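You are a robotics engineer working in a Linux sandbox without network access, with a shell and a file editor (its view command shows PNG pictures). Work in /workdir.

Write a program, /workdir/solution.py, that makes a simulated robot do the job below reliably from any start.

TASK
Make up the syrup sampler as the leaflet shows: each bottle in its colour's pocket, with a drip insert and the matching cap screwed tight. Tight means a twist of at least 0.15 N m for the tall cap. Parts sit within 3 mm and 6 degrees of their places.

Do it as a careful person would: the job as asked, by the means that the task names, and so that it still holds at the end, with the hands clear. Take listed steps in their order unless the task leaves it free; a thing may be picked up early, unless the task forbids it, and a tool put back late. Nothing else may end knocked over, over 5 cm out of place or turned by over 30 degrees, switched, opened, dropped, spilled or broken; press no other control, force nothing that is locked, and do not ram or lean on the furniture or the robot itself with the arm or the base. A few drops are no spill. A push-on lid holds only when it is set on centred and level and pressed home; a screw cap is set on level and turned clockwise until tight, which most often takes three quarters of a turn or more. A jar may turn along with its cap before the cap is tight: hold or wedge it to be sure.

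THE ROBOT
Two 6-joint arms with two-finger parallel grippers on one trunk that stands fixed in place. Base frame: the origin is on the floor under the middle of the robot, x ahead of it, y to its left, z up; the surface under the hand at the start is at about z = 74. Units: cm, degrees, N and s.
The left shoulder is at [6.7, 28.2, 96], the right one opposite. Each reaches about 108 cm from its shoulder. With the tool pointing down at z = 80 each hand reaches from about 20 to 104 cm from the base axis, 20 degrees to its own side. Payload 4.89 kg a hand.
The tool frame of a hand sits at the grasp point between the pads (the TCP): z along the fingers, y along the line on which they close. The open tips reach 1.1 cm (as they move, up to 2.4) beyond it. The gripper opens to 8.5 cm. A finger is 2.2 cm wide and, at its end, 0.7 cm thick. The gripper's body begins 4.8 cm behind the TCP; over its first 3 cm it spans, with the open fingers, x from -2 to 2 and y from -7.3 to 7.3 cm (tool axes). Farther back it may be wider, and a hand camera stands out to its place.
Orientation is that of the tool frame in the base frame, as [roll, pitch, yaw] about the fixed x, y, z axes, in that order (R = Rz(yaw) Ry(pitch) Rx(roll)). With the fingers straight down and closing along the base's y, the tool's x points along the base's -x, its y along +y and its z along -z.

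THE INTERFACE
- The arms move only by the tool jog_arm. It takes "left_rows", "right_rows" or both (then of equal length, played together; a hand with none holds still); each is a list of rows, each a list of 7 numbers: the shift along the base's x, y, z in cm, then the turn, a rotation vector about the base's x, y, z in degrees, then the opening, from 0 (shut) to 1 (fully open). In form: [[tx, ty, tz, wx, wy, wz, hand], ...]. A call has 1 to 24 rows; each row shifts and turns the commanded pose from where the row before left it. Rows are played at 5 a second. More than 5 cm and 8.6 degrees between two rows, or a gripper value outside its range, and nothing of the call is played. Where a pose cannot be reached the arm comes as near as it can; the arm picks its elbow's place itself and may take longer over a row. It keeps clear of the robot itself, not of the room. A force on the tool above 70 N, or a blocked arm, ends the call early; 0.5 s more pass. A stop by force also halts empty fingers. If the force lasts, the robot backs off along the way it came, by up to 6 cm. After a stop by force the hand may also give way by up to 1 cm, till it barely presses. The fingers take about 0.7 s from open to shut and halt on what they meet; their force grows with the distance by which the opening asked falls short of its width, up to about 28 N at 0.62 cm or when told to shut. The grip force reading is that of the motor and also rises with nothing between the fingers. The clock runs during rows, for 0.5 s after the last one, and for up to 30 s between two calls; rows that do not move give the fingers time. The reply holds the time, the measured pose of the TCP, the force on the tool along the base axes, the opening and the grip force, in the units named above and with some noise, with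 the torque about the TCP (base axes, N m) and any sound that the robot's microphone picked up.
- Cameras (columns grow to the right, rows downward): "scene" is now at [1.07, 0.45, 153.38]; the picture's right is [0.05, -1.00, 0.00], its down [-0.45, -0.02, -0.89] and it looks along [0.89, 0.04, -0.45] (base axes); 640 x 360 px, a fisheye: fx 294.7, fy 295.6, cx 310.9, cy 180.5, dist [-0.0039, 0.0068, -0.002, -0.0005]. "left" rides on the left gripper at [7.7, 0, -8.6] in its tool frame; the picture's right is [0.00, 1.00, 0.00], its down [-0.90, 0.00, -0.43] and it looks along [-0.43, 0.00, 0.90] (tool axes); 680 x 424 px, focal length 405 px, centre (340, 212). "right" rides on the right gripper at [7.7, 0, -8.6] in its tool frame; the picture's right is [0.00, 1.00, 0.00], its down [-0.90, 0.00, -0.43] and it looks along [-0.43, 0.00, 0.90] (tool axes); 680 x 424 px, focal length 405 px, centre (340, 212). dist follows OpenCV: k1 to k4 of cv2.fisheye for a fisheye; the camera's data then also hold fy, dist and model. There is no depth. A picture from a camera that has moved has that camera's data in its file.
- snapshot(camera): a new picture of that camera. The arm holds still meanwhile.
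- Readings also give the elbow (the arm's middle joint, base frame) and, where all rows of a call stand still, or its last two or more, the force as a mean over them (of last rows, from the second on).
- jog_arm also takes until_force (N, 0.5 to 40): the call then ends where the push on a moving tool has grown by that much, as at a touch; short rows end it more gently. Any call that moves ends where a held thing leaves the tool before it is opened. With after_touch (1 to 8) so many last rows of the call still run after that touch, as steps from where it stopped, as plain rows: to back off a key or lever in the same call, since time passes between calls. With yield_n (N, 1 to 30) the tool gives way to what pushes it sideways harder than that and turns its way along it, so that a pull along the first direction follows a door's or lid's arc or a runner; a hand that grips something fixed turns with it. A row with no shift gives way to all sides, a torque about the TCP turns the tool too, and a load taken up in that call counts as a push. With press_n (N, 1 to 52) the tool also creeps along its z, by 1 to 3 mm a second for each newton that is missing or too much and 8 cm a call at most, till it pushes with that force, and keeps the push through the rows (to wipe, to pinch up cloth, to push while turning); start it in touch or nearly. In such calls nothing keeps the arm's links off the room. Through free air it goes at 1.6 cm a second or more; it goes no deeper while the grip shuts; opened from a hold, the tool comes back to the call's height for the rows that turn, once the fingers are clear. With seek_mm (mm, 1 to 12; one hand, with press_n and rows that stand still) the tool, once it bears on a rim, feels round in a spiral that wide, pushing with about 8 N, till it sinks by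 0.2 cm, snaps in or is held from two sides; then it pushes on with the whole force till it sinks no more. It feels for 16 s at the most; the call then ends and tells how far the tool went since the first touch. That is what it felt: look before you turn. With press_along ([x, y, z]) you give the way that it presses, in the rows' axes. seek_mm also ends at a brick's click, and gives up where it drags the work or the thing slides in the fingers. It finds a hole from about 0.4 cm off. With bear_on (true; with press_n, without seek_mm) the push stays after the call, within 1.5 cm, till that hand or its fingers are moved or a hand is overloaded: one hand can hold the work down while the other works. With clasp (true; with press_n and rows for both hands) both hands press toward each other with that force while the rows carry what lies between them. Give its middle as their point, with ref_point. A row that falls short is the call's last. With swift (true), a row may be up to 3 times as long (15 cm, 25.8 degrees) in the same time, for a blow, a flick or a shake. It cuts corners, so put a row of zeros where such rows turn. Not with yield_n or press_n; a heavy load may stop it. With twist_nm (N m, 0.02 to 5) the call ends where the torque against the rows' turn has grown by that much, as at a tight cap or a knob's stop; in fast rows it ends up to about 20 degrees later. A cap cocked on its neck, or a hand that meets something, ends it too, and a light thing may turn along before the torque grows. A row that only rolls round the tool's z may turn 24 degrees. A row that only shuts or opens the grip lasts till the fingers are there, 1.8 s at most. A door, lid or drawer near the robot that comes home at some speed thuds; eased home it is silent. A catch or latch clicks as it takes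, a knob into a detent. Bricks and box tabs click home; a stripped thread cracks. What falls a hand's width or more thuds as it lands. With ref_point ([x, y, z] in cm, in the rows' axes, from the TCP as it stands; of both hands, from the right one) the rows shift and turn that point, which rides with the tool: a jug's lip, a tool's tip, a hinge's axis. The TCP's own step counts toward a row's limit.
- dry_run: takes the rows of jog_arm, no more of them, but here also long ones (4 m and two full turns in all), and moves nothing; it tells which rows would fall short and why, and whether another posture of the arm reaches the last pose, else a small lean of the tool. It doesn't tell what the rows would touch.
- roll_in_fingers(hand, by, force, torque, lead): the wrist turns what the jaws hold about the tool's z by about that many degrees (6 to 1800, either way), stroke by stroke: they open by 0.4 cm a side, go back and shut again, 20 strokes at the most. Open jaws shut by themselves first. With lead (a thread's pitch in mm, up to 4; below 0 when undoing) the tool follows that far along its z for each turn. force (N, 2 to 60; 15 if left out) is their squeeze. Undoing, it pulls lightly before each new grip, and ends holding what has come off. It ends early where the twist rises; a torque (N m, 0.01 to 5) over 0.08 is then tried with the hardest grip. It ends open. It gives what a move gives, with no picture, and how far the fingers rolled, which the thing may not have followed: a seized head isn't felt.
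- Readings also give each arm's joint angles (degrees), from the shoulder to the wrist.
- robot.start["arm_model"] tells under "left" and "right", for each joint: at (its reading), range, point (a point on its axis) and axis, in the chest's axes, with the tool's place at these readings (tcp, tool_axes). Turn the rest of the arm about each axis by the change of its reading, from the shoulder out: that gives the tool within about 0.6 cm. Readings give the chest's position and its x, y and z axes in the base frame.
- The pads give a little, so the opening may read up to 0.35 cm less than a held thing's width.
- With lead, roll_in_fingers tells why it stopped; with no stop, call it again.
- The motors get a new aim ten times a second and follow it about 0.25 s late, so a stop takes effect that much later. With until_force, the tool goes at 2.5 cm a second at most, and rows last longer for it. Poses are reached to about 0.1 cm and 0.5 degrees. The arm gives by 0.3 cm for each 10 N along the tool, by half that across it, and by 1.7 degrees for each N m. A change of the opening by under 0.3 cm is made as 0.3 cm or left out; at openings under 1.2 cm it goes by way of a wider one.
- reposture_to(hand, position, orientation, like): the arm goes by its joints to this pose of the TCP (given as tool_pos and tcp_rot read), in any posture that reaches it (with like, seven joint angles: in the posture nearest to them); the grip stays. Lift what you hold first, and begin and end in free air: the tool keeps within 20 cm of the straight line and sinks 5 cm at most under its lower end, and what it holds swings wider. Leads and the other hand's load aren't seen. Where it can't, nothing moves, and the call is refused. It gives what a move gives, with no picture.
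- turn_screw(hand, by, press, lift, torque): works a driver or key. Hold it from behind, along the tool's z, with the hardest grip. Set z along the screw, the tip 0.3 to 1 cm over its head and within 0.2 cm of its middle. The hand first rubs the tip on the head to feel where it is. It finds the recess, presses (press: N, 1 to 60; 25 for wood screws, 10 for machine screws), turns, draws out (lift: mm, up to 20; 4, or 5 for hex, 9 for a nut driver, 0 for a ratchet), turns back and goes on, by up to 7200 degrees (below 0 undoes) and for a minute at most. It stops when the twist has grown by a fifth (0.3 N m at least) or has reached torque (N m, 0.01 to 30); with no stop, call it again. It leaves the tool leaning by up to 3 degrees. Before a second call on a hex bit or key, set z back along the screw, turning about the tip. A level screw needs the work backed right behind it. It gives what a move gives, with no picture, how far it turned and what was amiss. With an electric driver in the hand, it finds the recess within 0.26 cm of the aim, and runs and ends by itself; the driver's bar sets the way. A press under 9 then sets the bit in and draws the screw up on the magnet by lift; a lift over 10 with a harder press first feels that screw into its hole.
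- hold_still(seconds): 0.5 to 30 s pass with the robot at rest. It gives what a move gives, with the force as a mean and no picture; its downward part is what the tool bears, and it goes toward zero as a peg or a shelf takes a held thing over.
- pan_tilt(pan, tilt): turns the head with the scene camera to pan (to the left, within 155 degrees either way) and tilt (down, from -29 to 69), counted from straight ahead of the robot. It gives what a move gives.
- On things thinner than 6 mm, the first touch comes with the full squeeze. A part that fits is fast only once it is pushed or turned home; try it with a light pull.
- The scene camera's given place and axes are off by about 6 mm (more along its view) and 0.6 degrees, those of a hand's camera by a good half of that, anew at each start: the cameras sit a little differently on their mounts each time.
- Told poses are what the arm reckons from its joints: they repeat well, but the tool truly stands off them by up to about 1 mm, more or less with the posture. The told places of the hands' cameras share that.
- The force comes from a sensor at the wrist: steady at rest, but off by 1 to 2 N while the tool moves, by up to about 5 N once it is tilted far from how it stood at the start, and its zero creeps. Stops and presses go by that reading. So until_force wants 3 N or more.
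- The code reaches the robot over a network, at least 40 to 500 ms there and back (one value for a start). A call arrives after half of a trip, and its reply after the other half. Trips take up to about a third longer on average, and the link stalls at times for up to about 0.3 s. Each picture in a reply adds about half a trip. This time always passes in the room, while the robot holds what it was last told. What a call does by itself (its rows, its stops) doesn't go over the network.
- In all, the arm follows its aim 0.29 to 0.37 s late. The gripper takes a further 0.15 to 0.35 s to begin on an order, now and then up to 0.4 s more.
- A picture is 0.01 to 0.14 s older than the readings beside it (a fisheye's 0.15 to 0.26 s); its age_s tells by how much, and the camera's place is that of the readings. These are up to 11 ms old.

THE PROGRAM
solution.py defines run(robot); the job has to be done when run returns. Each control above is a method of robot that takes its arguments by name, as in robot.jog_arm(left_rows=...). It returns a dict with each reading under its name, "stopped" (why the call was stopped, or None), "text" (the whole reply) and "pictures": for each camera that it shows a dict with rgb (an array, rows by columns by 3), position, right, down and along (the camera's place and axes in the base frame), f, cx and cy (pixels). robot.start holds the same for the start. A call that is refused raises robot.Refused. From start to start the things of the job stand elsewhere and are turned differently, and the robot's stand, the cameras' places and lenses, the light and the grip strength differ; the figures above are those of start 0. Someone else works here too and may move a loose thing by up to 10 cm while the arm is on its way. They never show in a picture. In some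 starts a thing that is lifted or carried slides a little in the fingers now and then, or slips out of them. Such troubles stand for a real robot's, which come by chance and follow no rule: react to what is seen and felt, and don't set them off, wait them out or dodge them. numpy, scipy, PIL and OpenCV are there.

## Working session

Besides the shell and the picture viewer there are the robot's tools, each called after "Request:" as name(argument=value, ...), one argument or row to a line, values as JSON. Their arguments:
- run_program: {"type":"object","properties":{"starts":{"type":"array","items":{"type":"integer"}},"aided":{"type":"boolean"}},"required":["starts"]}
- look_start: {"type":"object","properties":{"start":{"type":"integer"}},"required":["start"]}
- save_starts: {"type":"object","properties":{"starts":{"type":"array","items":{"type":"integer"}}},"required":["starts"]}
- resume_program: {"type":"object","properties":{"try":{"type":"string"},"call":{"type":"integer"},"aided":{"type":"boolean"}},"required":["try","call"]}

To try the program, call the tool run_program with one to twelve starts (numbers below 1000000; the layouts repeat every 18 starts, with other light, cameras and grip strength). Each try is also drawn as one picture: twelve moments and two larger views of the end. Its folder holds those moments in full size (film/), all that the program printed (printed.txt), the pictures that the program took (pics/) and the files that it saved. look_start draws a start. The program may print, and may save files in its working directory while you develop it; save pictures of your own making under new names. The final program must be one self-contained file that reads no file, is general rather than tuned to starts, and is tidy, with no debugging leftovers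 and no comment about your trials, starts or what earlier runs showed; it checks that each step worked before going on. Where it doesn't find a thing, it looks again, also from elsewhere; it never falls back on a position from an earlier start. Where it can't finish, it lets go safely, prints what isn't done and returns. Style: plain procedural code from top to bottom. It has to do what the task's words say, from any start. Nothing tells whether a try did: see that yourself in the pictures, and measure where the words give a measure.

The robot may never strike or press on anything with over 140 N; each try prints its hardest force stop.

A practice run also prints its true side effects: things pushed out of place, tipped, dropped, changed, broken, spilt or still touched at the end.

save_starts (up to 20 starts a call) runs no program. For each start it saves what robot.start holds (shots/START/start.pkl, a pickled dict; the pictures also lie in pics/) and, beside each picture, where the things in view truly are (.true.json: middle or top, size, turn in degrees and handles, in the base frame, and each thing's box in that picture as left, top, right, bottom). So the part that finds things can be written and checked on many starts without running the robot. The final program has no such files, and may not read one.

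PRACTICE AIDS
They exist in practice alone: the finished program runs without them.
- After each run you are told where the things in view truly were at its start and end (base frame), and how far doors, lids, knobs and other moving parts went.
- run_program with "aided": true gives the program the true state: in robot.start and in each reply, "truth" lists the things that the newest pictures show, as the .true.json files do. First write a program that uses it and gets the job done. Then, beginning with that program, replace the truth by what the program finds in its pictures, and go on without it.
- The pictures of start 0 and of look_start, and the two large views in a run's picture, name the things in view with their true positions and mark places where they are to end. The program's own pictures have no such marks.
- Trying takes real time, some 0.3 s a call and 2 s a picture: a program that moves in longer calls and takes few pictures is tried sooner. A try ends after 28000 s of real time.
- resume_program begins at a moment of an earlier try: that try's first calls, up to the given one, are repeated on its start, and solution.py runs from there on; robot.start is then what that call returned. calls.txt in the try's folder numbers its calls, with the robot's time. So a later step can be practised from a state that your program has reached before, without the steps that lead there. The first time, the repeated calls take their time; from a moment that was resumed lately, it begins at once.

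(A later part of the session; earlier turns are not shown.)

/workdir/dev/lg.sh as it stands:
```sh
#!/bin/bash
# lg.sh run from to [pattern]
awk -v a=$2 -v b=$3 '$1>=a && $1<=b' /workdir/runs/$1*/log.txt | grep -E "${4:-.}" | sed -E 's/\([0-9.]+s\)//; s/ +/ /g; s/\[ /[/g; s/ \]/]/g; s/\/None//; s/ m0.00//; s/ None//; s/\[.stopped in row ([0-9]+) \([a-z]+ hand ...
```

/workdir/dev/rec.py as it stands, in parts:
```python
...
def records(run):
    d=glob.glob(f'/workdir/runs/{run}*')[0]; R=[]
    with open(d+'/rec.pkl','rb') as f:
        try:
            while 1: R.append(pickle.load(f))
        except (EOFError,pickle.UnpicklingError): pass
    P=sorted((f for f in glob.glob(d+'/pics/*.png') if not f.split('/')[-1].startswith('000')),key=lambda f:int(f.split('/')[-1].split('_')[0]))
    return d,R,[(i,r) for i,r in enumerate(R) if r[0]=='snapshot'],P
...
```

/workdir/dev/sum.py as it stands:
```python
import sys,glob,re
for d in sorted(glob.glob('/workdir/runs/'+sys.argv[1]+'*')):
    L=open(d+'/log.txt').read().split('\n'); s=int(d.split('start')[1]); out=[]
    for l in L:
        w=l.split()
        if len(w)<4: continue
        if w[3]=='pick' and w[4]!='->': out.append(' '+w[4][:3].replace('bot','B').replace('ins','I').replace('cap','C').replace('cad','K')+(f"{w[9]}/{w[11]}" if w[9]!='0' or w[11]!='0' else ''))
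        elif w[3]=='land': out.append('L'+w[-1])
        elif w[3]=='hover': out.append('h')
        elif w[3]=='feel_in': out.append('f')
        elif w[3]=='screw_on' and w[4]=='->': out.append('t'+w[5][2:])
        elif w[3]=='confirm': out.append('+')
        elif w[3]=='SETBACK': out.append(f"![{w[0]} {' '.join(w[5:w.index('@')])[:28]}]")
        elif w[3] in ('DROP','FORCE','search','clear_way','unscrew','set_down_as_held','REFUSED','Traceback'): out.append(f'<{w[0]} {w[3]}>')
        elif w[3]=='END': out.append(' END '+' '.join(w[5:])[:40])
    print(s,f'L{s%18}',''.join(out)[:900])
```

Request:
run_program(
  starts=[138,139,140,141,142,143,144,146,147,148],
  aided=true,
)

```text
start 138: the program ran to its end; ended at 2399 s after 906 calls; force stops 0; side effects: none; picture: runs/017_start138/film.png
truly, at the start (base frame, cm): sampler caddy middle [73.7, 11.2, 75.7], turned 139.0 degrees; square vanilla bottle middle [78.0, 42.0, 79.1], turned -174.0 degrees; drip insert middle [67.7, -35.2, 76.0], turned -103.0 degrees; square cherry bottle middle [68.8, 47.6, 79.1], turned -159.0 degrees; drip insert middle [62.2, -26.4, 76.0], turned -86.0 degrees; square mint bottle middle [79.3, 33.5, 79.1], turned -19.0 degrees; drip insert middle [55.4, -27.4, 76.0], turned -43.0 degrees; square lavender bottle middle [61.4, 49.3, 79.1], turned -30.0 degrees; drip insert middle [60.4, -34.8, 76.0], turned 157.0 degrees; square ginger bottle middle [71.8, 36.5, 79.1], turned -91.0 degrees; drip insert middle [74.4, -28.6, 76.0], turned -95.0 degrees; tall cap middle [73.7, -15.5, 76.3], turned -86.0 degrees; tall cap middle [64.7, -13.5, 76.3], turned -73.0 degrees; tall cap middle [70.3, -28.9, 76.3], turned -92.0 degrees; tall cap middle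 [85.7, -31.5, 76.3], turned 96.0 degrees; tall cap middle [85.3, -19.7, 76.3], turned 178.0 degrees
truly, at the end (base frame, cm): sampler caddy middle [71.5, 10.1, 75.7], turned 128.0 degrees; square vanilla bottle middle [78.4, 1.3, 79.1], turned 128.0 degrees; drip insert middle [75.0, 5.7, 83.7], turned -81.0 degrees; square cherry bottle middle [74.9, 5.7, 79.1], turned -51.0 degrees; drip insert middle [78.4, 1.3, 83.7], turned -82.0 degrees; square mint bottle middle [71.4, 10.1, 79.1], turned -52.0 degrees; square lavender bottle middle [68.0, 14.6, 79.1], turned 38.0 degrees; square ginger bottle middle [64.5, 18.9, 79.1], turned -142.0 degrees; drip insert middle [72.0, 2.5, 75.0], turned -164.0 degrees; tall cap middle [73.7, -15.5, 76.3], turned -86.0 degrees; tall cap middle [64.7, -13.5, 76.3], turned -73.0 degrees; tall cap middle [70.3, -28.9, 76.3], turned -92.0 degrees; tall cap middle [85.7, -31.5, 76.3], turned 96.0 degrees; tall cap middle [85.3, -19.7, 76.3], turned 178.0 degrees
Setback: the part was dropped
Setback: the part was dropped
Setback: the part was dropped
Setback: the insert is not to be seen in its place
Setback: the insert can not be grasped where it is
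Setback: the insert can not be grasped where it is
Setback: the insert can not be grasped where it is
Setback: the insert can not be grasped where it is
Setback: the insert can not be grasped where it is
Setback: the insert can not be grasped where it is
Setback: the insert can not be grasped where it is
Setback: the insert can not be grasped where it is
Setback: the insert can not be grasped where it is
Setback: the insert can not be grasped where it is
Setback: the insert can not be grasped where it is
Setback: the insert can not be grasped where it is
Setback: the insert can not be grasped where it is
Setback: the insert can not be grasped where it is
Setback: the insert can not be grasped where it is
Setback: the insert can not be grasped where it is
Setback: the insert can not be grasped where it is
Setback: the insert can not be grasped where it is
Setback: the insert can not be grasped where it is
Setback: the insert can not be grasped where it is
Setback: the insert can not be grasped where it is
Setback: the insert can not be grasped where it is
Setback: the insert can not be grasped where it is
Setback: the insert can not be grasped where it is
Setback: the insert can not be grasped where it is
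Setback: the insert can not be grasped where it is
Setback: the insert can not be grasped where it is
Not done: the insert of pocket 3
Not done: the cap of pocket 1
Not done: the cap of pocket 2
Not done: the cap of pocket 3
Not done: the cap of pocket 4
Not done: the cap of pocket 5

start 139: the program ran to its end; ended at 954 s after 433 calls; force stops 0; side effects: none; picture: runs/017_start139/film.png
truly, at the start (base frame, cm): sampler caddy middle [61.4, 13.3, 75.7], turned 27.0 degrees; square vanilla bottle middle [71.3, 43.1, 79.1], turned -87.0 degrees; drip insert middle [51.1, -31.4, 76.0], turned 169.0 degrees; square cherry bottle middle [69.9, 29.3, 79.1], turned -7.0 degrees; drip insert middle [72.4, -13.0, 76.0], turned 79.0 degrees; square mint bottle middle [79.7, 40.7, 79.1], turned 121.0 degrees; drip insert middle [60.2, -24.8, 76.0], turned 173.0 degrees; square lavender bottle middle [54.4, 40.3, 79.1], turned 73.0 degrees; drip insert middle [75.5, -27.9, 76.0], turned -151.0 degrees; square ginger bottle middle [66.6, 37.1, 79.1], turned 34.0 degrees; drip insert middle [50.5, -12.8, 76.0], turned -46.0 degrees; tall cap middle [68.4, -34.1, 76.3], turned -157.0 degrees; tall cap middle [57.8, -37.2, 75.4], turned -6.0 degrees; tall cap middle [49.0, -19.4, 76.3], turned -124.0 degrees; tall cap middle [58.9, -29.5, 76.3], turned -66.0 degrees; tall cap middle [79.3, -13.5, 76.3], turned -154.0 degrees
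truly, at the end (base frame, cm): sampler caddy middle [59.6, 8.5, 75.7], turned 27.0 degrees; square vanilla bottle middle [49.8, 3.2, 81.7], turned 175.0 degrees; drip insert middle [51.1, -31.4, 76.0], turned 169.0 degrees; square cherry bottle middle [54.7, 5.9, 79.1], turned -153.0 degrees; square mint bottle middle [59.5, 8.4, 81.7], turned -27.0 degrees; drip insert middle [60.2, -24.8, 76.0], turned 173.0 degrees; square lavender bottle middle [64.5, 11.0, 79.1], turned -63.0 degrees; drip insert middle [75.5, -27.9, 76.0], turned -151.0 degrees; square ginger bottle middle [69.6, 13.6, 79.1], turned 27.0 degrees; tall cap middle [68.4, -34.1, 76.3], turned -157.0 degrees; tall cap middle [57.8, -37.2, 75.4], turned -6.0 degrees; tall cap middle [49.0, -19.4, 76.3], turned -124.0 degrees; tall cap middle [58.9, -29.5, 76.3], turned -66.0 degrees; tall cap middle [79.3, -13.5, 76.3], turned -154.0 degrees
Setback: the part was dropped
Setback: the bottle is not to be seen in its place
Setback: the part was dropped
Setback: the bottle is not to be seen in its place
Not done: the bottle of pocket 1
Not done: the bottle of pocket 3
Not done: the insert of pocket 1
Not done: the insert of pocket 2
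Not done: the insert of pocket 3
Not done: the insert of pocket 4
Not done: the insert of pocket 5
Not done: the cap of pocket 1
Not done: the cap of pocket 2
Not done: the cap of pocket 3
Not done: the cap of pocket 4
Not done: the cap of pocket 5

start 140: the program ran to its end; ended at 3720 s after 1552 calls; force stops 0; side effects: none; picture: runs/017_start140/film.png
truly, at the start (base frame, cm): sampler caddy middle [75.0, 1.7, 75.7], turned 64.0 degrees; square vanilla bottle middle [83.7, 38.3, 79.1], turned 98.0 degrees; drip insert middle [64.4, -27.5, 76.0], turned -102.0 degrees; square cherry bottle middle [59.9, 32.4, 79.1], turned -64.0 degrees; drip insert middle [55.2, -16.2, 75.2], turned -4.0 degrees; square mint bottle middle [83.6, 30.5, 79.1], turned -162.0 degrees; drip insert middle [86.8, -22.4, 75.2], turned -52.0 degrees; square lavender bottle middle [64.4, 23.4, 79.1], turned 30.0 degrees; drip insert middle [84.8, -30.0, 76.0], turned -96.0 degrees; square ginger bottle middle [71.9, 32.4, 79.1], turned 82.0 degrees; drip insert middle [76.9, -28.1, 76.0], turned -149.0 degrees; tall cap middle [84.4, -37.4, 76.3], turned 4.0 degrees; tall cap middle [55.0, -36.2, 76.3], turned 23.0 degrees; tall cap middle [86.5, -14.7, 75.4], turned 156.0 degrees; tall cap middle [55.0, -22.6, 76.3], turned 59.0 degrees; tall cap middle [79.8, -35.6, 76.3], turned -87.0 degrees
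truly, at the end (base frame, cm): sampler caddy middle [67.0, -0.4, 75.7], turned 63.0 degrees; square vanilla bottle middle [62.1, -10.4, 79.1], turned -27.0 degrees; drip insert middle [67.1, -0.4, 83.7], turned -174.0 degrees; square cherry bottle middle [75.6, -10.5, 75.8], turned -49.0 degrees; drip insert middle [62.1, -10.4, 83.7], turned 65.0 degrees; square mint bottle middle [67.0, -0.4, 79.1], turned 153.0 degrees; drip insert middle [80.4, -1.9, 74.9], turned 175.0 degrees; square lavender bottle middle [69.5, 4.6, 79.1], turned -30.0 degrees; square ginger bottle middle [72.0, 9.6, 79.1], turned -26.0 degrees; drip insert middle [72.0, 9.6, 83.7], turned 139.0 degrees; tall cap middle [84.4, -37.4, 76.3], turned 4.0 degrees; tall cap middle [64.1, -34.0, 76.3], turned 15.0 degrees; tall cap middle [86.5, -14.7, 75.4], turned 156.0 degrees; tall cap middle [69.5, 4.6, 83.7], turned -138.0 degrees; tall cap middle [79.8, -35.6, 76.3], turned -86.0 degrees
Setback: the part was dropped
Setback: the bottle is not to be seen in its place
Setback: the part was dropped
Setback: the bottle is not to be seen in its place
Setback: the part was dropped
Setback: the bottle is not to be seen in its place
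Setback: the cap is not seated
Setback: the bottle is not to be seen in its pocket
Setback: the bottle is not to be seen in its pocket
Setback: the bottle is not to be seen in its pocket
Setback: the bottle is not to be seen in its pocket
Setback: the bottle is not to be seen in its pocket
Setback: the bottle is not to be seen in its pocket
Setback: the bottle is not to be seen in its pocket
Setback: the bottle is not to be seen in its pocket
Setback: the bottle is not to be seen in its pocket
Setback: the bottle is not to be seen in its pocket
Setback: the bottle is not to be seen in its pocket
Setback: the bottle is not to be seen in its pocket
Setback: the bottle is not to be seen in its pocket
Setback: the bottle is not to be seen in its pocket
Setback: the bottle is not to be seen in its pocket
Setback: the bottle is not to be seen in its pocket
Setback: the bottle is not to be seen in its pocket
Setback: the bottle is not to be seen in its pocket
Setback: the bottle is not to be seen in its pocket
Setback: the bottle is not to be seen in its pocket
Setback: the bottle is not to be seen in its pocket
Setback: the bottle is not to be seen in its pocket
Setback: the bottle is not to be seen in its pocket
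Setback: the bottle is not to be seen in its pocket
Not done: the cap of pocket 1
Not done: the cap of pocket 2
Not done: the cap of pocket 3
Not done: the cap of pocket 5

start 141: the program ran to its end; ended at 2594 s after 961 calls; force stops 2, the hardest at 87 N; side effects: none; picture: runs/017_start141/film.png
truly, at the start (base frame, cm): sampler caddy middle [76.6, 17.4, 75.7], turned 42.0 degrees; square vanilla bottle middle [71.9, 45.9, 79.1], turned -75.0 degrees; drip insert middle [56.1, -12.9, 76.0], turned 91.0 degrees; square cherry bottle middle [70.8, 51.8, 79.1], turned -89.0 degrees; drip insert middle [63.2, -19.1, 76.0], turned 41.0 degrees; square mint bottle middle [83.8, 45.4, 79.1], turned 144.0 degrees; drip insert middle [75.6, -27.6, 76.0], turned 17.0 degrees; square lavender bottle middle [93.0, 39.8, 75.8], turned -41.0 degrees; drip insert middle [85.0, -19.6, 76.0], turned 180.0 degrees; square ginger bottle middle [70.8, 38.6, 79.1], turned -90.0 degrees; drip insert middle [81.1, -8.8, 76.0], turned 37.0 degrees; tall cap middle [77.0, -20.4, 76.3], turned -5.0 degrees; tall cap middle [88.7, -7.6, 75.4], turned 85.0 degrees; tall cap middle [69.5, -28.4, 76.3], turned 110.0 degrees; tall cap middle [88.6, -14.8, 75.4], turned 98.0 degrees; tall cap middle [56.3, -22.1, 76.3], turned -63.0 degrees
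truly, at the end (base frame, cm): sampler caddy middle [62.6, 4.1, 75.7], turned 32.0 degrees; square vanilla bottle middle [53.1, -1.8, 79.1], turned -61.0 degrees; square cherry bottle middle [57.9, 1.2, 79.1], turned -148.0 degrees; square mint bottle middle [73.6, -22.1, 79.1], turned -48.0 degrees; square lavender bottle middle [67.3, 7.0, 79.1], turned -59.0 degrees; square ginger bottle middle [72.1, 10.0, 79.1], turned -151.0 degrees; tall cap middle [53.1, -1.8, 83.7], turned -165.0 degrees; tall cap middle [88.7, -7.6, 75.4], turned 85.0 degrees; tall cap middle [73.6, -22.1, 84.3], turned 114.0 degrees; tall cap middle [88.6, -14.8, 75.4], turned 98.0 degrees; tall cap middle [72.1, 10.0, 83.7], turned 111.0 degrees
Setback: the part was dropped
Setback: the insert is not to be seen in its place
Setback: the part was dropped
Setback: the insert is not to be seen in its place
Setback: the part was dropped
Setback: the insert is not to be seen in its place
Setback: the cap is not seated
Setback: stopped in row 8 (right hand): the force on the tool passed its limit at 87 N (the readings are from after the stop); the commanded pose is now the measured one
Setback: the insert is not to be seen in its bottle
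Setback: stopped in row 10 (right hand): the force on the tool passed its limit at 84 N (the readings are from after the stop); the commanded pose is now the measured one
Not done: the insert of pocket 3
Not done: the cap of pocket 2
Not done: the cap of pocket 3
Not done: the cap of pocket 4

start 142: the program ran to its end; ended at 2290 s after 1055 calls; force stops 1, the hardest at 95 N; side effects: none; picture: runs/017_start142/film.png
truly, at the start (base frame, cm): sampler caddy middle [68.4, 9.3, 75.7], turned -130.0 degrees; square vanilla bottle middle [79.8, 42.4, 79.1], turned 177.0 degrees; drip insert middle [80.2, -19.6, 76.0], turned -5.0 degrees; square cherry bottle middle [53.2, 40.5, 79.1], turned -103.0 degrees; square mint bottle middle [73.5, 30.7, 79.1], turned -148.0 degrees; drip insert middle [58.9, -29.4, 76.0], turned -34.0 degrees; square lavender bottle middle [76.1, 55.3, 75.8], turned 171.0 degrees; square ginger bottle middle [69.8, 43.6, 79.1], turned 123.0 degrees; drip insert middle [74.4, -31.4, 76.0], turned 70.0 degrees; tall cap middle [58.3, -21.5, 76.3], turned 53.0 degrees; tall cap middle [66.6, -26.4, 76.3], turned -164.0 degrees; tall cap middle [80.5, -13.0, 76.3], turned 4.0 degrees; tall cap middle [73.8, -20.7, 76.3], turned -130.0 degrees; tall cap middle [50.2, -12.8, 76.3], turned -173.0 degrees; cap board middle [65.4, -21.6, 74.9], turned -86.0 degrees; bottle board middle [65.8, 38.7, 74.4], turned -91.0 degrees
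truly, at the end (base frame, cm): sampler caddy middle [62.6, 4.1, 75.7], turned -131.0 degrees; square vanilla bottle middle [69.9, 12.5, 79.1], turned 46.0 degrees; square cherry bottle middle [66.2, -29.9, 79.1], turned -41.0 degrees; square mint bottle middle [62.6, 4.1, 79.1], turned -134.0 degrees; square lavender bottle middle [58.9, -0.2, 79.1], turned 46.0 degrees; square ginger bottle middle [55.3, -4.4, 79.1], turned 136.0 degrees; tall cap middle [69.9, 12.5, 83.7], turned -128.0 degrees; tall cap middle [66.2, -29.9, 84.3], turned -178.0 degrees; tall cap middle [62.6, 4.1, 83.7], turned 155.0 degrees; tall cap middle [58.9, -0.2, 83.7], turned 31.0 degrees; tall cap middle [55.3, -4.4, 83.7], turned -39.0 degrees
Setback: the part was dropped
Setback: the bottle is not to be seen in its place
Setback: the part was dropped
Setback: the insert is not to be seen in its place
Setback: the part was dropped
Setback: the insert is not to be seen in its place
Setback: the cap is not seated
Setback: stopped in row 8 (right hand): the force on the tool passed its limit at 95 N (the readings are from after the stop); the commanded pose is now the measured one
Not done: the cap of pocket 2

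start 143: the program ran to its end; ended at 3346 s after 1337 calls; force stops 0; side effects: none; picture: runs/017_start143/film.png
truly, at the start (base frame, cm): sampler caddy middle [77.4, 11.5, 75.7], turned -5.0 degrees; square vanilla bottle middle [89.3, 26.6, 79.1], turned 92.0 degrees; drip insert middle [61.1, -28.4, 76.0], turned -31.0 degrees; square cherry bottle middle [62.5, 36.5, 79.1], turned -75.0 degrees; drip insert middle [59.3, -33.7, 76.0], turned -51.0 degrees; square mint bottle middle [82.2, 32.6, 79.1], turned -79.0 degrees; drip insert middle [91.5, -34.2, 75.2], turned 0.0 degrees; square lavender bottle middle [83.5, 43.9, 79.1], turned -120.0 degrees; drip insert middle [75.7, -36.6, 76.0], turned -9.0 degrees; square ginger bottle middle [75.7, 25.7, 79.1], turned 149.0 degrees; drip insert middle [88.4, -26.1, 76.0], turned -179.0 degrees; tall cap middle [75.8, -19.3, 76.3], turned -134.0 degrees; tall cap middle [55.4, -23.2, 75.4], turned 89.0 degrees; tall cap middle [80.8, -30.7, 76.3], turned 90.0 degrees; tall cap middle [61.3, -17.7, 76.3], turned -13.0 degrees; tall cap middle [57.7, -40.7, 75.4], turned -39.0 degrees
truly, at the end (base frame, cm): sampler caddy middle [70.1, 7.0, 75.7], turned -35.0 degrees; square vanilla bottle middle [60.9, 13.5, 79.1], turned -126.0 degrees; square cherry bottle middle [65.5, 10.2, 79.1], turned 144.0 degrees; square mint bottle middle [70.0, 7.0, 79.1], turned 55.0 degrees; square lavender bottle middle [74.6, 3.7, 79.1], turned -126.0 degrees; square ginger bottle middle [79.2, 0.5, 79.1], turned 144.0 degrees; tall cap middle [75.8, -19.3, 76.3], turned -134.0 degrees; tall cap middle [55.4, -23.2, 75.4], turned 89.0 degrees; tall cap middle [80.8, -30.7, 76.3], turned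 90.0 degrees; tall cap middle [61.3, -17.7, 76.3], turned -12.0 degrees; tall cap middle [57.7, -40.7, 75.4], turned -39.0 degrees
Setback: the part was dropped
Setback: the bottle is not to be seen in its place
Setback: the part was dropped
Setback: the bottle is not to be seen in its place
Setback: the part was dropped
Setback: the insert is not to be seen in its place
Setback: the insert does not go in
Setback: the insert does not go in
Setback: the insert does not go in
Setback: the insert does not go in
Setback: the insert does not go in
Setback: the insert does not go in
Setback: the insert does not go in
Setback: the insert does not go in
Setback: the insert does not go in
Not done: the insert of pocket 5
Not done: the cap of pocket 1
Not done: the cap of pocket 2
Not done: the cap of pocket 3
Not done: the cap of pocket 4
Not done: the cap of pocket 5

start 144: the program ran to its end; ended at 2938 s after 1401 calls; force stops 8, the hardest at 93 N; side effects: none; picture: runs/017_start144/film.png
truly, at the start (base frame, cm): sampler caddy middle [72.0, 13.7, 75.7], turned -29.0 degrees; square vanilla bottle middle [74.5, 45.2, 79.1], turned 28.0 degrees; drip insert middle [71.9, -22.7, 76.0], turned -152.0 degrees; square cherry bottle middle [72.5, 58.6, 79.1], turned 58.0 degrees; drip insert middle [72.1, -3.4, 76.0], turned -118.0 degrees; square mint bottle middle [82.6, 42.6, 79.1], turned -59.0 degrees; square lavender bottle middle [60.8, 54.8, 79.1], turned 18.0 degrees; drip insert middle [57.9, -3.8, 76.0], turned 27.0 degrees; square ginger bottle middle [84.0, 53.2, 79.1], turned 69.0 degrees; drip insert middle [54.8, -11.1, 76.0], turned -50.0 degrees; tall cap middle [80.7, -19.6, 76.3], turned -70.0 degrees; tall cap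 middle [77.0, -5.4, 76.3], turned 133.0 degrees; tall cap middle [88.8, -18.9, 75.4], turned 96.0 degrees; tall cap middle [64.7, -23.6, 76.3], turned -168.0 degrees; tall cap middle [84.5, -6.7, 76.3], turned -35.0 degrees; cap board middle [69.8, -13.3, 74.9], turned -91.0 degrees
truly, at the end (base frame, cm): sampler caddy middle [66.2, 12.3, 75.7], turned -25.0 degrees; square vanilla bottle middle [56.1, 17.0, 79.1], turned 152.0 degrees; square cherry bottle middle [61.2, 14.7, 79.1], turned -28.0 degrees; square mint bottle middle [66.2, 12.3, 79.1], turned 62.0 degrees; square lavender bottle middle [71.4, 10.0, 79.1], turned -25.0 degrees; square ginger bottle middle [61.7, -16.1, 79.1], turned 161.0 degrees; tall cap middle [56.1, 17.0, 83.7], turned 64.0 degrees; tall cap middle [61.2, 14.7, 83.7], turned 74.0 degrees; tall cap middle [66.2, 12.3, 83.7], turned 89.0 degrees; tall cap middle [71.4, 10.0, 83.7], turned -15.0 degrees; tall cap middle [61.7, -16.1, 84.3], turned -60.0 degrees
Setback: the part slipped out of the fingers
Setback: the bottle is not to be seen in its place
Setback: the part was dropped
Setback: the insert is not to be seen in its place
Setback: the part was dropped
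Setback: the part was dropped
Setback: the cap is not seated
Setback: stopped in row 8 (right hand): the force on the tool passed its limit at 93 N (the readings are from after the stop); the commanded pose is now the measured one
Setback: stopped in row 7 (right hand): the force on the tool passed its limit at 82 N (the readings are from after the stop); the commanded pose is now the measured one
Setback: the bottle is not to be seen in its pocket
Setback: stopped in row 23 (right hand): the force on the tool passed its limit at 70 N (the readings are from after the stop); the commanded pose is now the measured one
Setback: the caddy is not where it was
Setback: stopped in row 9 (right hand): the force on the tool passed its limit at 89 N (the readings are from after the stop); the commanded pose is now the measured one
Setback: the caddy is not where it was
Setback: stopped in row 5 (right hand): the force on the tool passed its limit at 88 N (the readings are from after the stop); the commanded pose is now the measured one
Setback: the caddy is not where it was
Setback: stopped in row 7 (right hand): the force on the tool passed its limit at 88 N (the readings are from after the stop); the commanded pose is now the measured one
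Setback: the caddy is not where it was
Setback: stopped in row 9 (right hand): the force on the tool passed its limit at 83 N (the readings are from after the stop); the commanded pose is now the measured one
Setback: the caddy is not where it was
Setback: stopped in row 7 (right hand): the force on the tool passed its limit at 81 N (the readings are from after the stop); the commanded pose is now the measured one
Setback: the caddy is not where it was
Setback: the caddy is not where it seemed to be
Setback: the caddy is not where it seemed to be
Setback: the caddy is not where it seemed to be
Setback: the caddy is not where it seemed to be
Setback: the caddy is not where it seemed to be
Not done: the cap of pocket 5

start 146: the program ran to its end; ended at 1104 s after 436 calls; force stops 0; side effects: sa ginger on the floor; picture: runs/017_start146/film.png
truly, at the start (base frame, cm): sampler caddy middle [75.9, 10.1, 75.7], turned -127.0 degrees; square vanilla bottle middle [75.8, 38.8, 79.1], turned 116.0 degrees; drip insert middle [82.8, -30.8, 76.0], turned -107.0 degrees; square cherry bottle middle [61.4, 30.0, 79.1], turned 166.0 degrees; drip insert middle [57.5, -30.4, 75.2], turned -159.0 degrees; square mint bottle middle [88.1, 41.8, 79.1], turned -144.0 degrees; drip insert middle [64.4, -32.7, 76.0], turned -161.0 degrees; square lavender bottle middle [65.3, 43.0, 79.1], turned 100.0 degrees; drip insert middle [69.7, -23.7, 76.0], turned -98.0 degrees; square ginger bottle middle [80.1, 31.1, 79.1], turned 89.0 degrees; drip insert middle [64.4, -13.7, 76.0], turned 123.0 degrees; tall cap middle [82.6, -21.9, 76.3], turned 68.0 degrees; tall cap middle [87.9, -33.1, 76.3], turned 22.0 degrees; tall cap middle [79.6, -16.6,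 76.3], turned -107.0 degrees; tall cap middle [56.0, -21.8, 75.4], turned -87.0 degrees; tall cap middle [93.8, -28.3, 75.4], turned -94.0 degrees
truly, at the end (base frame, cm): sampler caddy middle [63.9, 4.0, 75.7], turned -117.0 degrees; square vanilla bottle middle [69.1, 13.9, 79.1], turned 62.0 degrees; drip insert middle [82.8, -30.8, 76.0], turned -107.0 degrees; square cherry bottle middle [66.4, 8.9, 79.1], turned 63.0 degrees; drip insert middle [57.5, -30.4, 75.2], turned -159.0 degrees; square mint bottle middle [64.0, 4.0, 79.1], turned -118.0 degrees; drip insert middle [64.4, -32.7, 76.0], turned -161.0 degrees; square lavender bottle middle [61.4, -7.0, 79.2], turned 7.0 degrees; drip insert middle [69.7, -23.7, 76.0], turned -98.0 degrees; tall cap middle [82.6, -21.9, 76.3], turned 68.0 degrees; tall cap middle [87.9, -33.1, 76.3], turned 22.0 degrees; tall cap middle [79.6, -16.6, 76.3], turned -107.0 degrees; tall cap middle [56.0, -21.8, 75.4], turned -87.0 degrees; tall cap middle [93.8, -28.3, 75.4], turned -94.0 degrees
Setback: the part was dropped
Setback: the bottle is not to be seen in its place
Setback: the part was dropped
Setback: the bottle is not to be seen in its place
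Not done: the bottle of pocket 4
Not done: the bottle of pocket 5
Not done: the insert of pocket 1
Not done: the insert of pocket 2
Not done: the insert of pocket 3
Not done: the insert of pocket 4
Not done: the insert of pocket 5
Not done: the cap of pocket 1
Not done: the cap of pocket 2
Not done: the cap of pocket 3
Not done: the cap of pocket 4
Not done: the cap of pocket 5

start 147: the program ran to its end; ended at 2965 s after 1164 calls; force stops 10, the hardest at 97 N; side effects: none; picture: runs/017_start147/film.png
truly, at the start (base frame, cm): sampler caddy middle [71.7, 21.3, 75.7], turned -165.0 degrees; square vanilla bottle middle [81.3, 45.9, 79.1], turned -27.0 degrees; drip insert middle [50.9, -25.3, 74.9], turned 57.0 degrees; square cherry bottle middle [92.9, 46.3, 75.8], turned 114.0 degrees; drip insert middle [70.0, -7.4, 76.0], turned -107.0 degrees; square mint bottle middle [80.2, 38.0, 79.1], turned -46.0 degrees; drip insert middle [86.9, -8.6, 75.2], turned -89.0 degrees; square lavender bottle middle [64.7, 61.6, 76.3], turned 177.0 degrees; drip insert middle [74.2, -22.7, 76.0], turned 96.0 degrees; square ginger bottle middle [71.0, 45.5, 79.1], turned -56.0 degrees; drip insert middle [81.0, -21.1, 76.0], turned 123.0 degrees; tall cap middle [64.4, -20.9, 76.3], turned -173.0 degrees; tall cap middle [78.7, -26.6, 76.3], turned 79.0 degrees; tall cap middle [88.9, -16.0, 75.4], turned -83.0 degrees; tall cap middle [51.0, -22.9, 75.4], turned -85.0 degrees; tall cap middle [72.7, -28.2, 76.3], turned 5.0 degrees
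truly, at the end (base frame, cm): sampler caddy middle [66.9, 17.2, 75.7], turned 141.0 degrees; square vanilla bottle middle [75.6, 10.2, 79.1], turned 51.0 degrees; square cherry bottle middle [75.5, 21.5, 75.8], turned -174.0 degrees; square mint bottle middle [66.9, 17.2, 79.1], turned 52.0 degrees; square lavender bottle middle [62.6, 20.6, 79.1], turned 52.0 degrees; square ginger bottle middle [58.1, 24.2, 79.1], turned 51.0 degrees; tall cap middle [75.6, 10.2, 83.7], turned 12.0 degrees; tall cap middle [80.4, 19.7, 75.8], turned -110.0 degrees; tall cap middle [88.9, -16.0, 75.4], turned -83.0 degrees; tall cap middle [76.0, 38.0, 76.2], turned 8.0 degrees; tall cap middle [67.8, -3.0, 75.5], turned 50.0 degrees
nd): the force on the tool passed its limit at 91 N (the readings are from after the stop); the commanded pose is now the measured one
Setback: the caddy is not where it was
Setback: stopped in row 4 (right hand): the force on the tool passed its limit at 83 N (the readings are from after the stop); the commanded pose is now the measured one
Setback: the caddy is not where it seemed to be
Setback: the caddy is not where it seemed to be
Setback: the bottle is not to be seen in its pocket
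Setback: stopped in row 13 (right hand): the force on the tool passed its limit at 86 N (the readings are from after the stop); the commanded pose is now the measured one
Setback: the bottle is not to be seen in its pocket
Setback: stopped in row 8 (right hand): the force on the tool passed its limit at 83 N (the readings are from after the stop); the commanded pose is now the measured one
Setback: the bottle is not to be seen in its pocket
Setback: stopped in row 10 (right hand): the force on the tool passed its limit at 78 N (the readings are from after the stop); the commanded pose is now the measured one
Setback: the caddy is not where it was
Setback: stopped in row 11 (right hand): the force on the tool passed its limit at 88 N (the readings are from after the stop); the commanded pose is now the measured one
Setback: the caddy is not where it was
Setback: stopped in row 11 (right hand): the force on the tool passed its limit at 97 N (the readings are from after the stop); the commanded pose is now the measured one
Setback: the caddy is not where it was
Setback: stopped in row 11 (right hand): the force on the tool passed its limit at 79 N (the readings are from after the stop); the commanded pose is now the measured one
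Setback: the caddy is not where it was
Setback: stopped in row 15 (right hand): the force on the tool passed its limit at 84 N (the readings are from after the stop); the commanded pose is now the measured one
Setback: the caddy is not where it was
Setback: stopped in row 11 (right hand): the force on the tool passed its limit at 91 N (the readings are from after the stop); the commanded pose is now the measured one
Setback: the part was dropped
Setback: the caddy is not where it seemed to be
Setback: the caddy is not where it seemed to be
Setback: the caddy is not where it seemed to be
Setback: the caddy is not where it seemed to be
Not done: the cap of pocket 2
Not done: the cap of pocket 3
Not done: the cap of pocket 4
Not done: the cap of pocket 5

start 148: the program ran to its end; ended at 1041 s after 472 calls; force stops 0; side effects: none; picture: runs/017_start148/film.png
truly, at the start (base frame, cm): sampler caddy middle [80.8, 11.7, 75.7], turned 151.0 degrees; square vanilla bottle middle [82.0, 49.2, 79.1], turned -58.0 degrees; drip insert middle [85.1, -16.5, 76.0], turned 94.0 degrees; square cherry bottle middle [80.6, 34.6, 79.1], turned -116.0 degrees; drip insert middle [62.1, -23.6, 74.9], turned -99.0 degrees; square mint bottle middle [94.3, 48.9, 79.1], turned -129.0 degrees; drip insert middle [78.7, -7.6, 76.0], turned 75.0 degrees; square lavender bottle middle [67.4, 48.0, 79.1], turned -96.0 degrees; drip insert middle [92.4, -7.4, 76.0], turned -70.0 degrees; square ginger bottle middle [82.4, 41.0, 79.1], turned 60.0 degrees; drip insert middle [65.3, -11.9, 76.0], turned -8.0 degrees; tall cap middle [61.8, -18.5, 75.4], turned 83.0 degrees; tall cap middle [94.6, -15.4, 76.3], turned 96.0 degrees; tall cap middle [84.4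, -7.5, 76.3], turned 96.0 degrees; tall cap middle [74.6, -16.5, 76.3], turned -20.0 degrees; tall cap middle [63.1, -7.0, 76.0], turned -59.0 degrees
truly, at the end (base frame, cm): sampler caddy middle [70.0, 10.0, 75.7], turned 121.0 degrees; square vanilla bottle middle [75.8, 0.4, 79.1], turned 32.0 degrees; square cherry bottle middle [73.0, 5.1, 81.7], turned -177.0 degrees; drip insert middle [62.1, -23.6, 74.9], turned -99.0 degrees; square mint bottle middle [70.0, 10.1, 79.1], turned -59.0 degrees; square lavender bottle middle [67.2, 14.8, 79.1], turned -149.0 degrees; square ginger bottle middle [64.2, 19.6, 79.1], turned 121.0 degrees; tall cap middle [61.8, -18.5, 75.4], turned 83.0 degrees; tall cap middle [94.6, -15.4, 76.3], turned 96.0 degrees; tall cap middle [84.4, -7.5, 76.3], turned 96.0 degrees; tall cap middle [74.6, -16.5, 76.3], turned -20.0 degrees; tall cap middle [63.1, -7.0, 76.0], turned -59.0 degrees
Setback: the part was dropped
Setback: the bottle is not to be seen in its place
Setback: the part was dropped
Setback: the bottle is not to be seen in its place
Not done: the bottle of pocket 2
Not done: the insert of pocket 1
Not done: the insert of pocket 2
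Not done: the insert of pocket 3
Not done: the insert of pocket 4
Not done: the insert of pocket 5
Not done: the cap of pocket 1
Not done: the cap of pocket 2
Not done: the cap of pocket 3
Not done: the cap of pocket 4
Not done: the cap of pocket 5
```

```bash
cd /workdir
python3 dev/sum.py 017 | cut -c1-520; for s in 138 139 140 141 142 143 144 146 147 148; do grep -h DROP runs/017_start$s/log.txt | sed -E 's/ +/ /g' | tr '\n' ';'; echo; done
```

```text
138 L12  KL0 Bh+ Bh+ Bh+ Bh+ Bh+ Ih+ I<266 DROP>![267 part was dropped]+ Ih+ I<327 DROP>![328 part was dropped]+ I<357 DROP>![358 part was dropped]![375 insert is not to be seen in ]<388 search><425 clear_way>![433 insert can not be grasped wh]<447 clear_way>![451 insert can not be grasped wh]<465 clear_way>![470 insert can not be grasped wh]<483 clear_way>![487 insert can not be grasped wh]<501 clear_way>![506 insert can not be grasped wh]<520 clear_way>![525 insert can not be grasped wh]<540 clear_way>![544 inser
139 L13  KL0 Bh+ B<123 DROP>![124 part was dropped]![141 bottle is not to be seen in ] Bh+ Bh+ B<230 DROP>![231 part was dropped]![248 bottle is not to be seen in ]<261 search><345 search> END [('bottle', 0), ('bottle', 2), ('insert'
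140 L14  KL0 Bh+ Bh+ Bh+ B<180 DROP>![181 part was dropped]![194 bottle is not to be seen in ] Bh+ B<249 DROP>![250 part was dropped]![263 bottle is not to be seen in ] B50/41L0 B<306 DROP>![307 part was dropped]![323 bottle is not to be seen in ] B50/29L0 Bh+ Ih+ Ih+ Ih+ Ih+ Ih+ Cht28<561 FORCE><565 unscrew>![568 cap is not seated]L0 Cht26+ C![653 bottle is not to be seen in ]L0 C![693 bottle is not to be seen in ]L0 C![732 bottle is not to be seen in ]L0 C![772 bottle is not to be seen in ]L0 C![811 bottle is not
141 L15  KL0 Bh+ Bh+ Bh+ Bh+ B100/10L90 B50/41L0 Bh+ I<275 DROP>![276 part was dropped]![288 insert is not to be seen in ] Ih+ Ih+ I<365 DROP>![366 part was dropped]![385 insert is not to be seen in ] I<411 DROP>![412 part was dropped]![430 insert is not to be seen in ] I60/3L62 I20/43h+ I110/2L62 I20/43h+ I110/1L62 I20/43hf+ Cht26<618 FORCE><622 unscrew>![625 cap is not seated]L0![630 in row 8 (right hand): the f]<632 set_down_as_held> Cht28+ Cht27<734 FORCE>t36+ C![771 insert is not to be seen in ]L0![776 in row 
142 L16  KL0 Bh+ Bh+ Bh+ Bh+ B50/41L0 B<223 DROP>![224 part was dropped]![241 bottle is not to be seen in ] B60/31L0 Bh+ Ih+ Ih+ Ih+ I60/3L62 I20/43h+ I110/2L62 I20/43<456 DROP>![457 part was dropped]![473 insert is not to be seen in ] I60/52L62 I20/43<519 DROP>![520 part was dropped]![537 insert is not to be seen in ] I110/2L62 I20/43h+ Cht26<642 FORCE><646 unscrew>![649 cap is not seated]L0![654 in row 8 (right hand): the f]<656 set_down_as_held> Cht24+ Cht26<763 FORCE>t28+ Cht25+ Chft26+<884 search><969 search> 
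143 L17  KL0 B<90 DROP>![91 part was dropped]![108 bottle is not to be seen in ] B<138 DROP>![139 part was dropped]![157 bottle is not to be seen in ] Bh+ Bh+ Bh+ B50/41L0 Bh+ B60/31L0 Bh+ I<371 DROP>![372 part was dropped]![389 insert is not to be seen in ] Ihhhh![456 insert does not go in]L62 Ihhhh![529 insert does not go in]L62 Ihhhh![604 insert does not go in]L62 Ihhhh![678 insert does not go in]L62 I20/43h+ I0/62hhhh![779 insert does not go in]L62 I0/62hhhh![852 insert does not go in]L62 I0/62hhhh![924 insert 
144 L0  KL0 Bh+ Bh+ Bh+ Bh+ B![206 part slipped out of the fing]![217 bottle is not to be seen in ] B50/40L0 Bh+ I<292 DROP>![293 part was dropped]![312 insert is not to be seen in ] I<340 DROP>![341 part was dropped]+ I<373 DROP>![374 part was dropped]+ Ih+ Ih+<446 clear_way> I113/0<461 set_down_as_held> I110/1L62 I20/42h+ Chft25<562 FORCE><566 unscrew>![569 cap is not seated]L0![574 in row 8 (right hand): the f]L0![578 in row 7 (right hand): the f]<580 set_down_as_held> Cht28+ Chft25<684 FORCE>t40+ Cht24+ C![765 
146 L2  KL0 B<92 DROP>![93 part was dropped]![110 bottle is not to be seen in ] Bh+ Bh+ Bh+ Bh<237 DROP>![238 part was dropped]![256 bottle is not to be seen in ]<268 search><350 search> END [('bottle', 3), ('bottle', 4), ('insert'
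147 L3  KL0 Bh+ Bh+ Bh+ B40/51L0 Bh+ B120/29L90 B50/41L0 Bh+ Ih+ Ih+ Ih+ Ih+<383 clear_way> C89/0<401 set_down_as_held> I110/2L62 I20/43h+ C<468 DROP>![469 part was dropped]![488 cap is not to be seen in its] C<513 DROP>![514 part was dropped]![527 cap is not to be seen in its] Cht29<586 FORCE><590 unscrew>![593 cap is not seated]L0![598 in row 8 (right hand): the f]<600 set_down_as_held> Chft26+ C![678 caddy is not where it was]L0![682 in row 4 (right hand): the f]<684 set_down_as_held>![716 caddy is not where it 
148 L4  KL0 Bh+ Bh+ Bh+ Bh+ B<209 DROP>![210 part was dropped]![228 bottle is not to be seen in ] B50/41L0 B<275 DROP>![276 part was dropped]![292 bottle is not to be seen in ]<304 search><384 search> END [('bottle', 1), ('insert', 0), ('insert'
 266 p80 683.7 DROP insert [78.54 1.23 90.72] 14 25; 327 p100 825.0 DROP insert [75.09 5.69 90.76] 11 25; 357 p111 892.7 DROP insert [72.22 1.11 90.68] 14 20;
 123 p40 297.4 DROP bottle [59.46 8.4 93.12] 3 25; 230 p73 517.4 DROP bottle [49.77 3.25 93.11] 14 25;
 180 p55 456.6 DROP bottle [82.6 28.73 93.08] 5 24; 249 p77 619.4 DROP bottle [80.06 30.2 93.14] 7 25; 306 p96 748.9 DROP bottle [70.36 18.03 93.03] 11 24;
 275 p81 738.9 DROP insert [79.12 -4.68 90.78] 6 16; 365 p111 959.3 DROP insert [ 56.17 -12.81 86.78] 1 24; 411 p127 1068.9 DROP insert [68.64 -2.43 90.7 ] 12 18;
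 223 p68 492.8 DROP bottle [62.07 8.09 93.13] 17 23; 456 p139 946.8 DROP insert [58.13 -6.07 90.63] 21 28; 519 p160 1067.5 DROP insert [53.02 8.26 90.7 ] 4 41;
 90 p31 256.1 DROP bottle [63.58 27.77 93.03] 7 16; 138 p48 375.6 DROP bottle [74.52 3.84 93.12] 12 25; 371 p115 961.5 DROP insert [79.2 0.55 90.76] 21 25;
 292 p91 635.3 DROP insert [75.37 6.13 90.73] 1 25; 340 p108 724.1 DROP insert [75.35 6.2 90.75] 5 25; 373 p120 784.1 DROP insert [70.53 8.82 90.71] 1 25;
 92 p32 251.8 DROP bottle [61.42 -0.94 93.16] 18 25; 237 p75 601.6 DROP bottle [58.91 -6.02 93.11] 13 25;
 468 p137 1198.8 DROP cap [63.99 2.03 89.98] 15 26; 513 p153 1301.2 DROP cap [ 78.73 -26.55 90. ] 4 21;1077 p315 2738.9 DROP cap [70.51 12.95 90.02] 1 25;
 209 p63 462.4 DROP bottle [76.72 19.82 93.13] 13 25; 275 p85 593.9 DROP bottle [72.98 5.16 93.11] 5 25;
```

```bash
cd /workdir; n=$(grep FORCE runs/017_start142/log.txt | head -1 | awk '{print $1}'); W=230 dev/lg.sh 017_start142 $n $((n+32)); python3 - <<'EOF'
exec(open('/workdir/dev/rec.py').read())
for run in ('017_start142','017_start141','017_start140','017_start144'):
  for i,(n,kw,r,st) in enumerate(records(run)[1]):
    if n=='roll_in_fingers': print(run,i,kw,[l for l in r['text'].split('\n') if not l.startswith(('left_','right_j','right_e','chest','head','truth','right_tcp'))])
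EOF
```

```text
 642 p193 1319.1 examine -> cap/cherry [66.17 8.31 83.67] tilt 0 m0.95 [err [0.07 0.01 -0.03] tilt 0] off [0. 0.09 -0.03] 
 642 p193 1319.1 FORCE unscrew
 645 p193 1328.7 creep -> -0.03 F [0.1 -0.1 0.3] 
 646 p193 1330.3 unscrew 
 647 p193 1330.3 . {'hand': 'right', 'by': -1200, 'force': 30, 'lead': -3.0} [66.2, 8.32, 85.85] roll -154.8 F [-0.3, 0.1, 0.0] T [-0.04, -0.04, 0.0] o 4.25 ['fingers rolled: -711.0', 'strokes: 6']
 648 p193 1404.7 . {} [66.2, 8.32, 85.86] roll -154.8 F [-0.2, 0.2, 0.0] T [0.0, -0.02, 0.0] o 2.85 []
 649 p193 1406.4 . {} [66.18, 8.36, 88.92] roll -154.8 F [-0.3, 0.5, -1.6] T [-0.09, -0.03, -0.03] o 2.85 []
 649 p193 1409.1 SETBACK the cap is not seated @ confirm
 649 p193 1409.1 recover 
 651 p194 1410.6 held True p [-0.08 -0.03 3.08] [0.04 0. -1.] cherry o 2.85 [err [0.08 0.02 0.07] tilt 0] sup 0.90 
 651 p194 1410.6 land [66. -26. 74.8] tilt 0
 653 p194 1416.3 . {} [66.33, -26.05, 83.98] roll 2.2 F [-0.6, -0.4, 4.9] T [0.0, -0.04, -0.01] o 2.73 ['stops so far: 1, the hardest at 95 N', 'stopped in row 8 (right hand): the force on the tool passed its limit at 95 N (the re
 654 p194 1419.7 SETBACK stopped in row 8 (right hand): the force on the tool passed its limit at 95 N (the readings are from after the stop); the commanded pose is now the measured one @ land>travel>glide
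 654 p194 1419.7 recover 
 655 p194 1419.7 . {} [66.24, -26.07, 87.86] roll 2.3 F [-0.4, 0.0, -1.6] T [-0.02, -0.05, -0.03] o 2.73 ['stops so far: 1, the hardest at 95 N']
 656 p195 1421.2 held True p [0.39 -0.03 1.27] [0.03 0. -1.] cherry o 2.73 [err [0.02 -0. -0.04] tilt 0] sup 0.72 
 656 p195 1421.2 set_down_as_held 
 657 p195 1421.2 . {} [66.01, -25.98, 88.16] roll 0.0 F [-0.3, 0.4, -1.0] T [-0.07, -0.05, -0.01] o 2.73 ['stops so far: 1, the hardest at 95 N']
 658 p195 1423.5 . {'uf': 3} [66.08, -26.0, 84.09] roll 0.1 F [0.0, 1.0, 1.4] T [-0.12, 0.05, -0.01] o 2.73 ['stops so far: 1, the hardest at 95 N', "stopped in row 12 (right hand): the force on the tool changed by as much as was 
 659 p195 1427.5 creep -> 8.09 F [-0.3 0.8 0.9] 
 660 p195 1427.5 . {} [66.07, -25.91, 84.1] roll 0.2 F [0.0, 0.3, 0.1] T [-0.1, -0.02, -0.02] o 4.25 ['stops so far: 1, the hardest at 95 N']
 661 p195 1429.0 . {} [66.02, -25.95, 89.53] roll 0.2 F [-0.5, -0.1, 0.5] T [0.0, -0.08, -0.03] o 4.25 ['stops so far: 1, the hardest at 95 N']
 662 p195 1431.1 . {} [66.02, -25.94, 96.02] roll 0.2 F [-0.3, 0.3, -0.5] T [-0.08, -0.05, -0.01] o 4.25 ['stops so far: 1, the hardest at 95 N']
 663 p195 1432.8 . {} [66.84, -24.57, 96.01] roll 111.6 F [0.3, 0.2, 0.2] T [-0.05, 0.05, -0.01] o 8.5 ['stops so far: 1, the hardest at 95 N']
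 665 p196 1436.5 . {} [64.76, -26.12, 96.01] roll 0.1 F [0.4, 0.2, 0.5] T [-0.06, 0.07, 0.0] o 8.5 ['stops so far: 1, the hardest at 95 N']
 667 p197 1440.7 . {} [67.05, -27.53, 96.04] roll -111.1 F [-0.4, 0.8, 0.0] T [-0.14, -0.05, -0.01] o 8.5 ['stops so far: 1, the hardest at 95 N']
 669 p198 1445.0 . {} [80.58, -13.02, 82.85] roll -50.3 F [-0.3, 0.4, 0.5] T [-0.08, -0.04, 0.0] o 8.5 ['stops so far: 1, the hardest at 95 N']
 671 p199 1451.9 . {} [80.71, -13.0, 82.81] roll 50.2 F [-0.2, 0.4, 0.3] T [-0.08, -0.03, -0.02] o 8.5 ['stops so far: 1, the hardest at 95 N']
 672 p200 1455.5 inspect -> cap/mint [80.51 -12.97 76.35] tilt 0 m0.91 [err [0.01 0.03 0.05] tilt 0] was [80.65 -13.07 76.35]; loose 5 
 672 p200 1455.5 pick cap right cost 0.0 slant 0 lean 0 roll -3 open 4.2
 673 p200 1455.5 . {} [80.52, -13.04, 81.5] roll -3.5 F [-0.2, 0.8, 0.2] T [-0.13, -0.03, 0.0] o 4.29 ['stops so far: 1, the hardest at 95 N']
017_start142 647 {'hand': 'right', 'by': -1200, 'force': 30, 'lead': -3.0} ['time_s: 1404.7', 'right_tool_pos: [66.2, 8.32, 85.85]', 'right_ft_force: [-0.3, 0.1, 0.0]', 'right_mean force: [-0.29, 0.21, -0.14]', 'right_wrist_torque: [-0.04, -0.04, 0.0]', 'right_opening: 4.25', 'right_finger_force: 0.0', 'fingers rolled: -711.0', 'strokes: 6']
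017_start141 623 {'hand': 'right', 'by': -1200, 'force': 30, 'lead': -3.0} ['time_s: 1662.6', 'right_tool_pos: [62.63, 4.04, 85.85]', 'right_ft_force: [0.3, -2.9, -1.9]', 'right_mean force: [0.22, -2.82, -2.29]', 'right_wrist_torque: [0.42, 0.03, 0.02]', 'right_opening: 4.4', 'right_finger_force: 0.1', 'fingers rolled: -710.0', 'strokes: 5']
017_start140 566 {'hand': 'right', 'by': -1200, 'force': 30, 'lead': -3.0} ['time_s: 1435.0', 'right_tool_pos: [64.54, -5.4, 85.8]', 'right_ft_force: [0.0, 0.1, -0.5]', 'right_mean force: [0.18, 0.12, -0.61]', 'right_wrist_torque: [0.04, 0.02, 0.0]', 'right_opening: 4.36', 'right_finger_force: 0.1', 'fingers rolled: -710.0', 'strokes: 5']
017_start144 567 {'hand': 'right', 'by': -1200, 'force': 30, 'lead': -3.0} ['time_s: 1238.4', 'right_tool_pos: [75.45, 6.18, 85.99]', 'right_ft_force: [-0.3, 0.8, 0.9]', 'right_mean force: [-0.33, 0.53, 0.5]', 'right_wrist_torque: [-0.13, -0.03, -0.02]', 'right_opening: 4.24', 'right_finger_force: 0.1', 'fingers rolled: -710.0', 'strokes: 5']
```

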